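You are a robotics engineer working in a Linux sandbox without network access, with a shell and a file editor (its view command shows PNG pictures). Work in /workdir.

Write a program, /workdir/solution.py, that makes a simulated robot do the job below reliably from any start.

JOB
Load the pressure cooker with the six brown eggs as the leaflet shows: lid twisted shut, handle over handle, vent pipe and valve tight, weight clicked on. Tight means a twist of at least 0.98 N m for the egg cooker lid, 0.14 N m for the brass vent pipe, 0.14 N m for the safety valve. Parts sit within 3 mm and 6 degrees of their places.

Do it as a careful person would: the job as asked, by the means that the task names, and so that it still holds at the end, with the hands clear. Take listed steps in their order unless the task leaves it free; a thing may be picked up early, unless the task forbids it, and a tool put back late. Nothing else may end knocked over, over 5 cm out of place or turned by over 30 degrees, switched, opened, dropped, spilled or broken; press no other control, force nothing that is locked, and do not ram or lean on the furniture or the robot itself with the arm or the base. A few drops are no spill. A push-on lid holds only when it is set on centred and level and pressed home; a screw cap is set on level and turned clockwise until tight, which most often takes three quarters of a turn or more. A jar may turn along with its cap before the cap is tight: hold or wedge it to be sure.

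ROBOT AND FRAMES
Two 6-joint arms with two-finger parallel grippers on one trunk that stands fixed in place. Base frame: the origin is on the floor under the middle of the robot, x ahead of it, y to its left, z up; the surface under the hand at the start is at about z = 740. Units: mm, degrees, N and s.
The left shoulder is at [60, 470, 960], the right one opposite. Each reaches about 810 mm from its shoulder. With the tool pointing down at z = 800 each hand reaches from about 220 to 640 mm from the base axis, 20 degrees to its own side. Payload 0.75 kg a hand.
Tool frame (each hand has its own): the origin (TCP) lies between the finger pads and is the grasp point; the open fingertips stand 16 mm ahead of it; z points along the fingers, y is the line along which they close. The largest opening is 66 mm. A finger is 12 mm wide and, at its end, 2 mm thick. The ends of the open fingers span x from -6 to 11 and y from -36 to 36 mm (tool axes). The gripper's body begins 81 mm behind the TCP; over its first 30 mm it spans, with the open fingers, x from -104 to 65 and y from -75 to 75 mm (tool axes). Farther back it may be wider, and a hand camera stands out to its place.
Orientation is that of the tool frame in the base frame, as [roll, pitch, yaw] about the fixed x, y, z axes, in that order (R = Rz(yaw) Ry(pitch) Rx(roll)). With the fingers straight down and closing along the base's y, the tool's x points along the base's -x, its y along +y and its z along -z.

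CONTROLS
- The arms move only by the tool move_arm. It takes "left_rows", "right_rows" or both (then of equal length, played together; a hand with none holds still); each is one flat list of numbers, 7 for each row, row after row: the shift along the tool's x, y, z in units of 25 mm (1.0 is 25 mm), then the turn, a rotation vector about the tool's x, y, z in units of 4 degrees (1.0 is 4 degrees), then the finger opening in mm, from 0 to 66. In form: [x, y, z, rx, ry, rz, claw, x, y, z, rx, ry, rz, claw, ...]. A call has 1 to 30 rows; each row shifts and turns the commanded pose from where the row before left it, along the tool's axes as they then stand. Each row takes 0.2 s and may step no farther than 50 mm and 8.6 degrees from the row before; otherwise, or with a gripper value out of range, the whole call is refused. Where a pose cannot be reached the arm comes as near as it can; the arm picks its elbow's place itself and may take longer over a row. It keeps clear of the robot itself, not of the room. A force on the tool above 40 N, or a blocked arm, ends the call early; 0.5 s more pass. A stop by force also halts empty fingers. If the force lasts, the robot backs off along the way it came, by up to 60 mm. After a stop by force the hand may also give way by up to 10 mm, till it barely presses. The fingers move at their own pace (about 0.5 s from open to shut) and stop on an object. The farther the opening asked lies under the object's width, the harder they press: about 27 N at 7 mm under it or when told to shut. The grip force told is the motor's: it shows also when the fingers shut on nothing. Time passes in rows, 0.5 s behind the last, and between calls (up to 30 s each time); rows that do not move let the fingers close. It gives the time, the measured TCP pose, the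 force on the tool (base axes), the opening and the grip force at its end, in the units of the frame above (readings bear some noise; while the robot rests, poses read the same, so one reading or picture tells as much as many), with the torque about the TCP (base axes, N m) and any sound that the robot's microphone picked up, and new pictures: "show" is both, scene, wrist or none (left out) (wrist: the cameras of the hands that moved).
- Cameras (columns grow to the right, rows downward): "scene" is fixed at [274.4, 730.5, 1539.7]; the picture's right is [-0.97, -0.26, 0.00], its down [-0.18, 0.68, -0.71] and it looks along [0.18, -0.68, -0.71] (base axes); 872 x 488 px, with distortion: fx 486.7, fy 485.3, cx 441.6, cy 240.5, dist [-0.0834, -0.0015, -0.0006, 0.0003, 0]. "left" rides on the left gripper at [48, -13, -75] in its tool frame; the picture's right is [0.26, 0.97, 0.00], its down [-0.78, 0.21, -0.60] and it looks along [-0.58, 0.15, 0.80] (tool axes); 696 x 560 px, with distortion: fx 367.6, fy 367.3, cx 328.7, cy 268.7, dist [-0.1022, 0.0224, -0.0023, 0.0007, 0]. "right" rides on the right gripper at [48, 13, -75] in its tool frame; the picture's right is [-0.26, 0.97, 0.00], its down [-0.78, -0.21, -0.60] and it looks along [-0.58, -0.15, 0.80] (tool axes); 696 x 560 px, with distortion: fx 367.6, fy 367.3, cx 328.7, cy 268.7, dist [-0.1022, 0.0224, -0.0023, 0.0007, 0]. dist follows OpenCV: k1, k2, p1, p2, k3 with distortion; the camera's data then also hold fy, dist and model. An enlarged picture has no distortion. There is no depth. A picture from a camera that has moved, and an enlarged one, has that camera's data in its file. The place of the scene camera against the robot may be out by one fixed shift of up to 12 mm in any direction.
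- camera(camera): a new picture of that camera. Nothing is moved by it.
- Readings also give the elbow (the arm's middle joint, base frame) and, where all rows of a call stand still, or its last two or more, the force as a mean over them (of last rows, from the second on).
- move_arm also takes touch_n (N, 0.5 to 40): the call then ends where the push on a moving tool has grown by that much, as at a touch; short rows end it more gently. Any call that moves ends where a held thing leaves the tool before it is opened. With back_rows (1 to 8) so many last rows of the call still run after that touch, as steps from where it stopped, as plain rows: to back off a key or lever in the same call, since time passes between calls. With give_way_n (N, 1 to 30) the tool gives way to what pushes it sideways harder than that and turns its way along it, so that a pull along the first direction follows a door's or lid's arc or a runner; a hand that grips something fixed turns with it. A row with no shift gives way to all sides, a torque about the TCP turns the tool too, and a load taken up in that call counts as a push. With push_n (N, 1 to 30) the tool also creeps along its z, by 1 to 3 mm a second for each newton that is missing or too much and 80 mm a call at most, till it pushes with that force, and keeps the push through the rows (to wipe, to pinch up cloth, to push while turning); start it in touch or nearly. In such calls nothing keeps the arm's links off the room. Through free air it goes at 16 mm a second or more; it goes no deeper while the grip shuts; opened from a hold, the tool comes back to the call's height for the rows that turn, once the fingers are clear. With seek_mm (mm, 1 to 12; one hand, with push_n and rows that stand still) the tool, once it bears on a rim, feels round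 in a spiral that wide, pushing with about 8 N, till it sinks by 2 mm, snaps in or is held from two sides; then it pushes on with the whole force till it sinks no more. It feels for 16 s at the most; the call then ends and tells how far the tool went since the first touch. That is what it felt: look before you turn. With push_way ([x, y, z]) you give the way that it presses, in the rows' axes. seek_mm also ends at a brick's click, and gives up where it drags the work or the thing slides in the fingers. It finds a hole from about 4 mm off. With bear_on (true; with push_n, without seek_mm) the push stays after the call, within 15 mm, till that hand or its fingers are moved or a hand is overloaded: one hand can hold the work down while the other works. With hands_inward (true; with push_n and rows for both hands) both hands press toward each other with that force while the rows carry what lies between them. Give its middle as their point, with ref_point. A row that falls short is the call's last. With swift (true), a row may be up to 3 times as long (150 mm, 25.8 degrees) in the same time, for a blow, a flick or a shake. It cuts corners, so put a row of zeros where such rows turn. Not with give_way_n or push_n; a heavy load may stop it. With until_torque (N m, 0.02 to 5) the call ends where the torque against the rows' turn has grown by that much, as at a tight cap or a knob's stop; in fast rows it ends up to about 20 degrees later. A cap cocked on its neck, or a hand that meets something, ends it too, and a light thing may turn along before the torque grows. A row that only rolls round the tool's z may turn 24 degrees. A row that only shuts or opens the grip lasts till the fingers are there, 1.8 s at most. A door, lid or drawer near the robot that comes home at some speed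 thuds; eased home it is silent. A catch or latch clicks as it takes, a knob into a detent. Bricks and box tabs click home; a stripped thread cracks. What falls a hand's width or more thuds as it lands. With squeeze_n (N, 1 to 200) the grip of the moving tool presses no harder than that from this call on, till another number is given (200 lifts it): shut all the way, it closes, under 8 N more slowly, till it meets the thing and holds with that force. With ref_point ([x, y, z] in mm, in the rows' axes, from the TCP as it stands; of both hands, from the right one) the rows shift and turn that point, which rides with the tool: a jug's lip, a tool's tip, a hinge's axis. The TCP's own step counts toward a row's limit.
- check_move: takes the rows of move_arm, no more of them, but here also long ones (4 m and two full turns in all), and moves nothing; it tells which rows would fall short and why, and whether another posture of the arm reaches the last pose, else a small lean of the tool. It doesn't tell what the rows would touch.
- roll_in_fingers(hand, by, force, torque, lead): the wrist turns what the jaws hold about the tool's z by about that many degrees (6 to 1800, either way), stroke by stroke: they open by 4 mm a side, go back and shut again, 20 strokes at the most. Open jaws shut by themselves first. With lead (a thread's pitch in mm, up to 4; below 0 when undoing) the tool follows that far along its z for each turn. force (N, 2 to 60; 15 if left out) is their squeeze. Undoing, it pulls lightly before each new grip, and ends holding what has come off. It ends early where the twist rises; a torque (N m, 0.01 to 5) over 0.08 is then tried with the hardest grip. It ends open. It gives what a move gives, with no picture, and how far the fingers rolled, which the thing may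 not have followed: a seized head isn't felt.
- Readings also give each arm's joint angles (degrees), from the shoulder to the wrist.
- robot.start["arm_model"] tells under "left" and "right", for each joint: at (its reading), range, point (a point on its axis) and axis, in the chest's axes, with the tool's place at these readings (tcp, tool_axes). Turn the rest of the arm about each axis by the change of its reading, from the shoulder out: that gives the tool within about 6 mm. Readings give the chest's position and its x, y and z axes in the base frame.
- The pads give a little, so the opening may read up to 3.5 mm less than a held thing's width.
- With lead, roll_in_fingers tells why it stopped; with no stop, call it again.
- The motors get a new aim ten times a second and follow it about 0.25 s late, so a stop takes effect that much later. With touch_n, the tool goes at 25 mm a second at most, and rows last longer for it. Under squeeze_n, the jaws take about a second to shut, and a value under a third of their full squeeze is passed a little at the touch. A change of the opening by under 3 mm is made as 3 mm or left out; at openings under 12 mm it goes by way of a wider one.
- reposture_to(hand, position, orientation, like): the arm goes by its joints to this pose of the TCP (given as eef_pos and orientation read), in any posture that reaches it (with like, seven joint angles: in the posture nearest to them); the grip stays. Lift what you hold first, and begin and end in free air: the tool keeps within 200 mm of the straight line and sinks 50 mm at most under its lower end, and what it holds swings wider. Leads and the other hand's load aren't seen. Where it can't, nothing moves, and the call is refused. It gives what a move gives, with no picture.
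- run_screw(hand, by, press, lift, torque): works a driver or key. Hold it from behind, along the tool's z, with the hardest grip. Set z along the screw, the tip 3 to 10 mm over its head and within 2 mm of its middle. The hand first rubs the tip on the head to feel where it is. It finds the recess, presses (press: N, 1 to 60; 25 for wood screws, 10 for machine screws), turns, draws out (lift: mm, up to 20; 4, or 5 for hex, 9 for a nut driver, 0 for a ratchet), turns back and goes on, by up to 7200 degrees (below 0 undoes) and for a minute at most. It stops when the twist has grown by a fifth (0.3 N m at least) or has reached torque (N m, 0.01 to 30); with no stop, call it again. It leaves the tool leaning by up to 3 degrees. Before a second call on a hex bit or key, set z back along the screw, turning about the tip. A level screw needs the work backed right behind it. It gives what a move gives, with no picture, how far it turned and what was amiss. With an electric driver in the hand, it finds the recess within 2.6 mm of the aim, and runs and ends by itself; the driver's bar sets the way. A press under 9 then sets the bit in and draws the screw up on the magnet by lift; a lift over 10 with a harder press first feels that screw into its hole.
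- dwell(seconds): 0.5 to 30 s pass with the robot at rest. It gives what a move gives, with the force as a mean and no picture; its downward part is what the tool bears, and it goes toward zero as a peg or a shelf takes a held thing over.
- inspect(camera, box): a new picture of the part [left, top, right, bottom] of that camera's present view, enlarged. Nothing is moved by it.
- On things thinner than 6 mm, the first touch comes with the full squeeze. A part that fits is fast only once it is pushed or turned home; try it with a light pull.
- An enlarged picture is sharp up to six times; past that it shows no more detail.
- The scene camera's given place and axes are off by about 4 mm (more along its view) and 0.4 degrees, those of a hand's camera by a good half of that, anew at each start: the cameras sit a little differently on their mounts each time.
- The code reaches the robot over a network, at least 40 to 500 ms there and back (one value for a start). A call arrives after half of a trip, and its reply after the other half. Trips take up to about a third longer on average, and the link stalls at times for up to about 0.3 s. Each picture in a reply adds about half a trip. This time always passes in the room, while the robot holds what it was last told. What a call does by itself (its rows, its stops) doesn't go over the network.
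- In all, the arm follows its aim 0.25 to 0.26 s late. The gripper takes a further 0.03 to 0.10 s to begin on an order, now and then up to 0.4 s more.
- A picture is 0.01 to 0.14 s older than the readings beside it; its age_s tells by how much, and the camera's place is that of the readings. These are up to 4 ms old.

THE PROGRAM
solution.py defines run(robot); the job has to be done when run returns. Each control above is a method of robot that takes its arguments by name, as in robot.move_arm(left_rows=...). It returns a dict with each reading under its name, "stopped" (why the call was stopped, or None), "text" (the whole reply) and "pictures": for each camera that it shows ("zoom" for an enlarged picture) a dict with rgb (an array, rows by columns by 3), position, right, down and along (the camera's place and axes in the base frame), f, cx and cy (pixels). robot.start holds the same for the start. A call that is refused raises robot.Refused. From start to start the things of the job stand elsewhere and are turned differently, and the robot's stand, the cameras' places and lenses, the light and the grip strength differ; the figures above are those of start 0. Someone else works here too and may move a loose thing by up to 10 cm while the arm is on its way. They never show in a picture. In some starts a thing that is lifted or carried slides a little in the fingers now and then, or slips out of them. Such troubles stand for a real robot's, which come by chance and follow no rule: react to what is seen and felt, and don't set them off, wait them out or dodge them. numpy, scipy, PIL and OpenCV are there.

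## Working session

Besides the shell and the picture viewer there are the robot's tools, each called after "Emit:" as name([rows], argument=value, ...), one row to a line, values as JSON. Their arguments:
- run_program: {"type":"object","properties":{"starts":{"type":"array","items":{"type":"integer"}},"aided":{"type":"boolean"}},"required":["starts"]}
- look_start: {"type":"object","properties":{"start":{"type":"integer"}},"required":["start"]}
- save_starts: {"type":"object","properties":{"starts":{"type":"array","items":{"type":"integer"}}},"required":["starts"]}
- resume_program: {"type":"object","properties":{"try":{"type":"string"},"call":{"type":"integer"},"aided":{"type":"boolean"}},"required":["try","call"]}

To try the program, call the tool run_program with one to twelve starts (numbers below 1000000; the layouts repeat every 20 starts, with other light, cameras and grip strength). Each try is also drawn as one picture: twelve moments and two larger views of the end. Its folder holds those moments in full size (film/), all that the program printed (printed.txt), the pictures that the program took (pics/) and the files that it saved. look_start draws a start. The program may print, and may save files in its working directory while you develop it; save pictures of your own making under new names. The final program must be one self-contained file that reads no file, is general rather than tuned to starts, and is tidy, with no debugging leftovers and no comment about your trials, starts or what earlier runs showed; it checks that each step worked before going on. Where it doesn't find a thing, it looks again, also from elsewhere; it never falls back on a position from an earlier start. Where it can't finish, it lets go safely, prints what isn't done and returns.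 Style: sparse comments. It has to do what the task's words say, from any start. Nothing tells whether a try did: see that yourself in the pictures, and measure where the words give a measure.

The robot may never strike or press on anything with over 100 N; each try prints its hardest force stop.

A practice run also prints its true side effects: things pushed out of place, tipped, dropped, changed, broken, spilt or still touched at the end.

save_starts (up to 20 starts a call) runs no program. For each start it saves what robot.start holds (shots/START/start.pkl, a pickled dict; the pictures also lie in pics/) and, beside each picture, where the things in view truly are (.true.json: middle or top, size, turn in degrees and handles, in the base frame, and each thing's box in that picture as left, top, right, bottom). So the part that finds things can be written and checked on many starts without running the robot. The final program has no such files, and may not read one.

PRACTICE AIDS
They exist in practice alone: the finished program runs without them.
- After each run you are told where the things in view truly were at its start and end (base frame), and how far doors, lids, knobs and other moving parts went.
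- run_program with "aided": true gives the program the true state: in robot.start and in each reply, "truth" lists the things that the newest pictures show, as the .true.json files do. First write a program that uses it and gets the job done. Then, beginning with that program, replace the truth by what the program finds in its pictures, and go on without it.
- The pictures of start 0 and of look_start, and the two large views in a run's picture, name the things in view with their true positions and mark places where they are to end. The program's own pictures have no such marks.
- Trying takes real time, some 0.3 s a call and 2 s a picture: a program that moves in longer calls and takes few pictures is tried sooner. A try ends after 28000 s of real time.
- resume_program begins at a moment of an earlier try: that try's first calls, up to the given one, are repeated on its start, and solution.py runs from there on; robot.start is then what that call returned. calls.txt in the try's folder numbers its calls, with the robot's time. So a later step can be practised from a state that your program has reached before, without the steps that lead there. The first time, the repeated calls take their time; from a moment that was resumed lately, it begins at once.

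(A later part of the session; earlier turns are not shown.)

View /workdir/pics/vA.png

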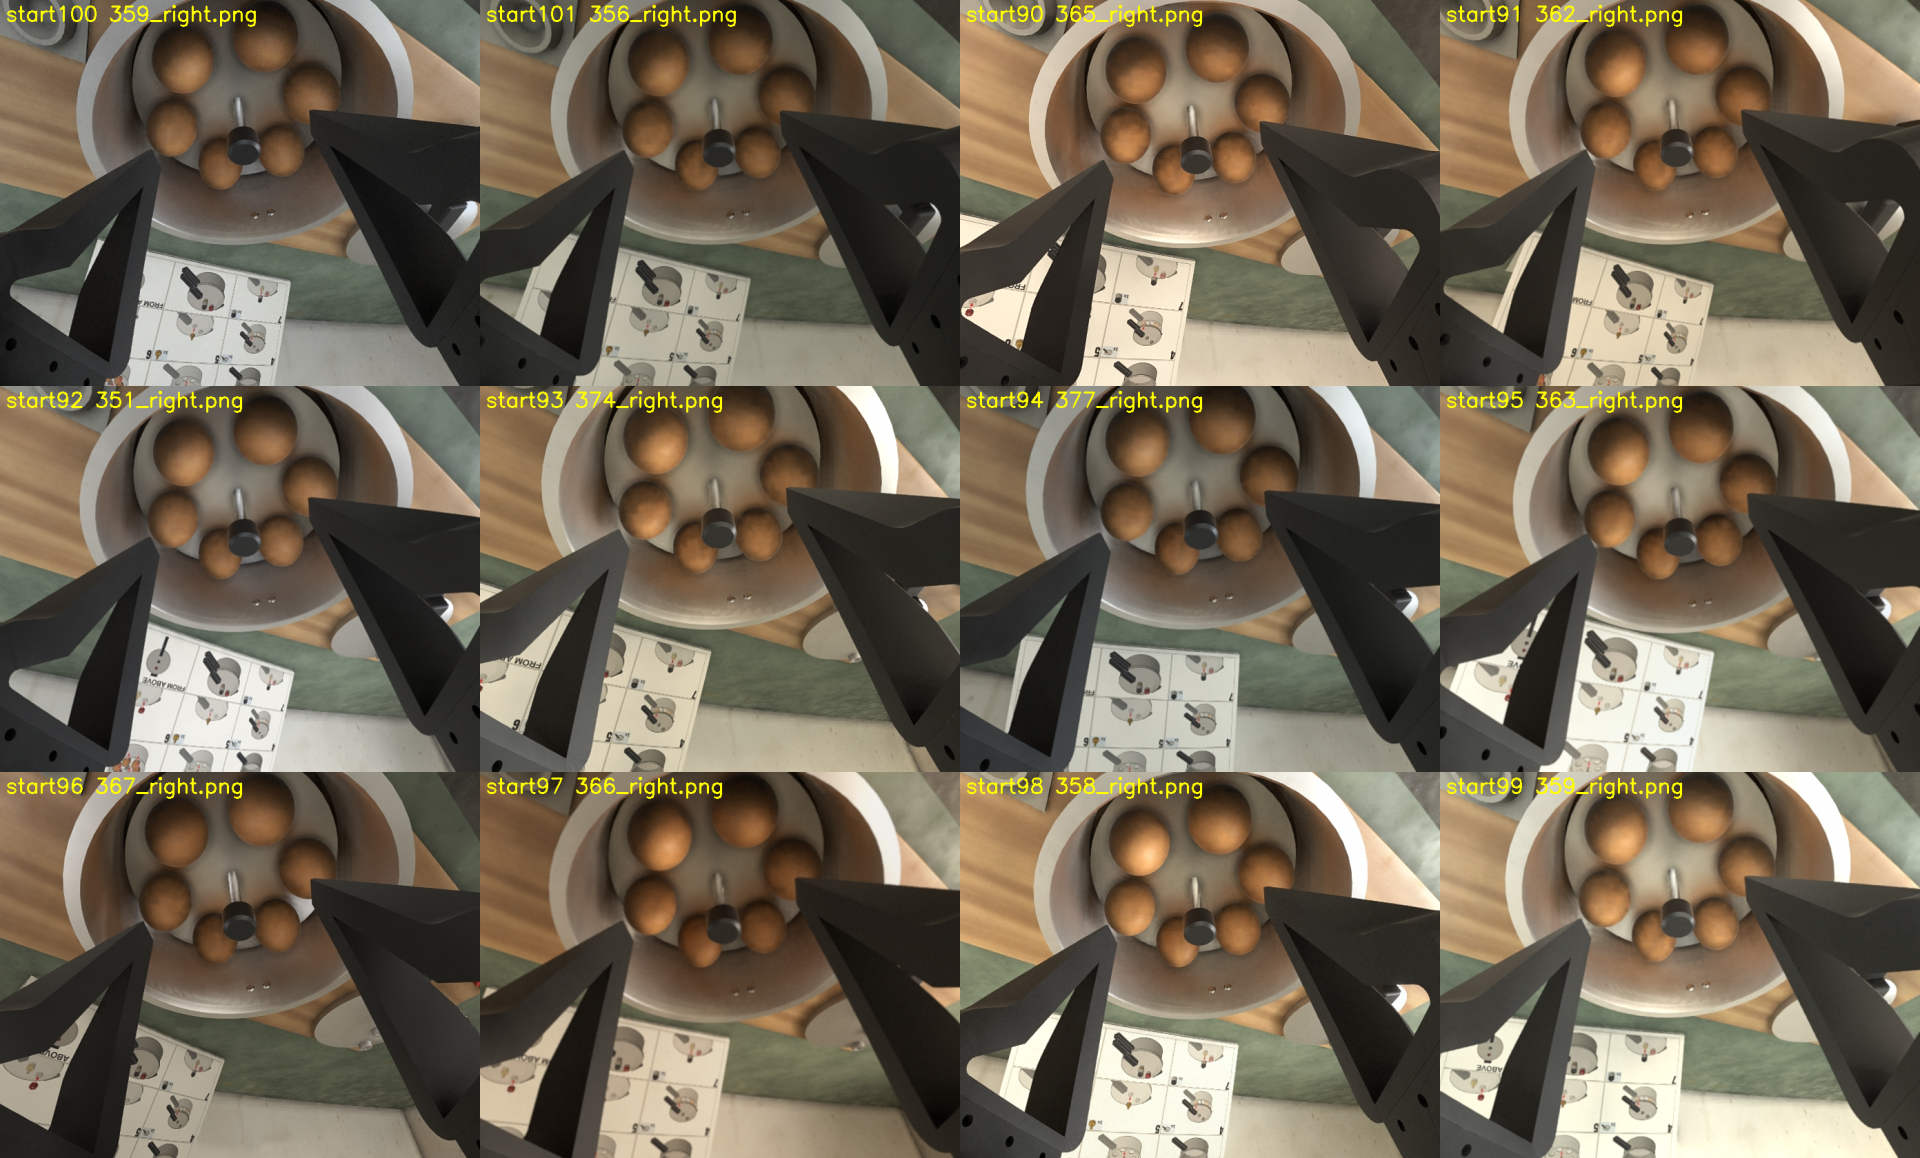

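View /workdir/pics/vB.png

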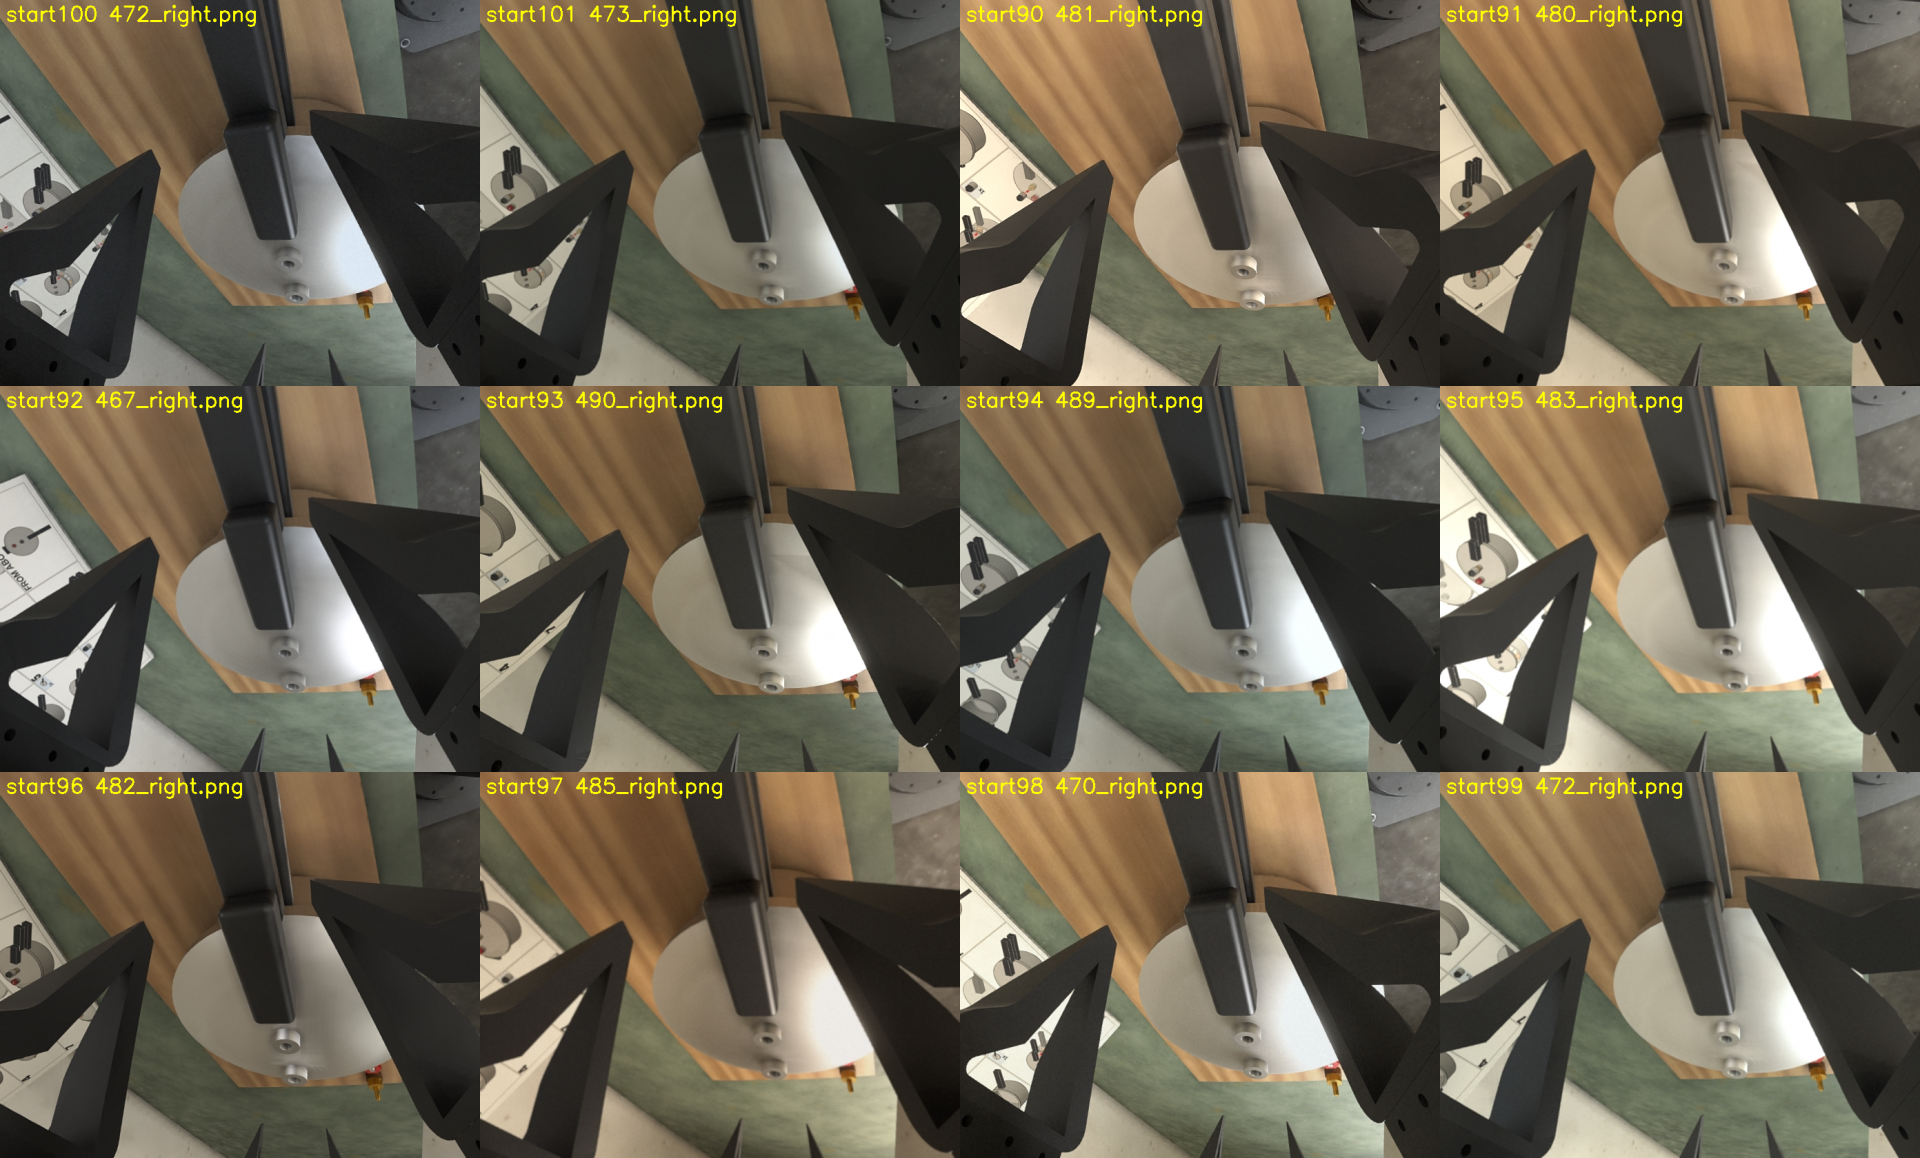

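```bash
cd /workdir; ls runs/074_start99/film; python3 - <<'E'
import cv2,glob,numpy as np
ims=[]
for s in (99,98):
    f=sorted(glob.glob(f'runs/074_start{s}/film/*'))
    i=cv2.imread(f[11]); print(f[11],i.shape); h,w=i.shape[:2]
    ims.append(cv2.resize(i[int(.15*h):int(.75*h),int(.35*w):int(.75*w)],None,fx=2.6,fy=2.6,interpolation=cv2.INTER_CUBIC))
cv2.imwrite('pics/end99.png',np.hstack(ims))
E
cmp solution.py final.py && md5sum solution.py
```

```text
00_0s.png
01_42s.png
02_77s.png
03_114s.png
04_159s.png
05_222s.png
06_275s.png
07_390s.png
08_537s.png
09_670s.png
10_785s.png
11_873s.png
runs/074_start99/film/11_873s.png (400, 640, 3)
runs/074_start98/film/11_911s.png (400, 640, 3)
5daa3cf37caf450c9278893ed683c119  solution.py
```

View /workdir/pics/end99.png

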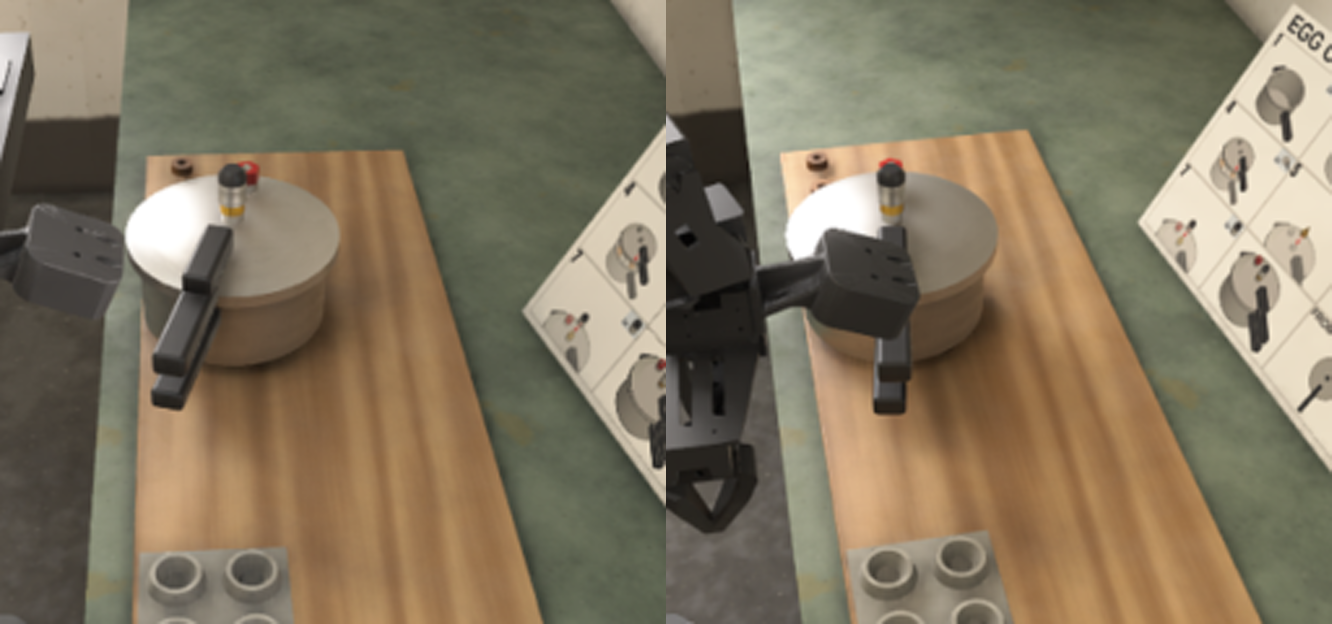

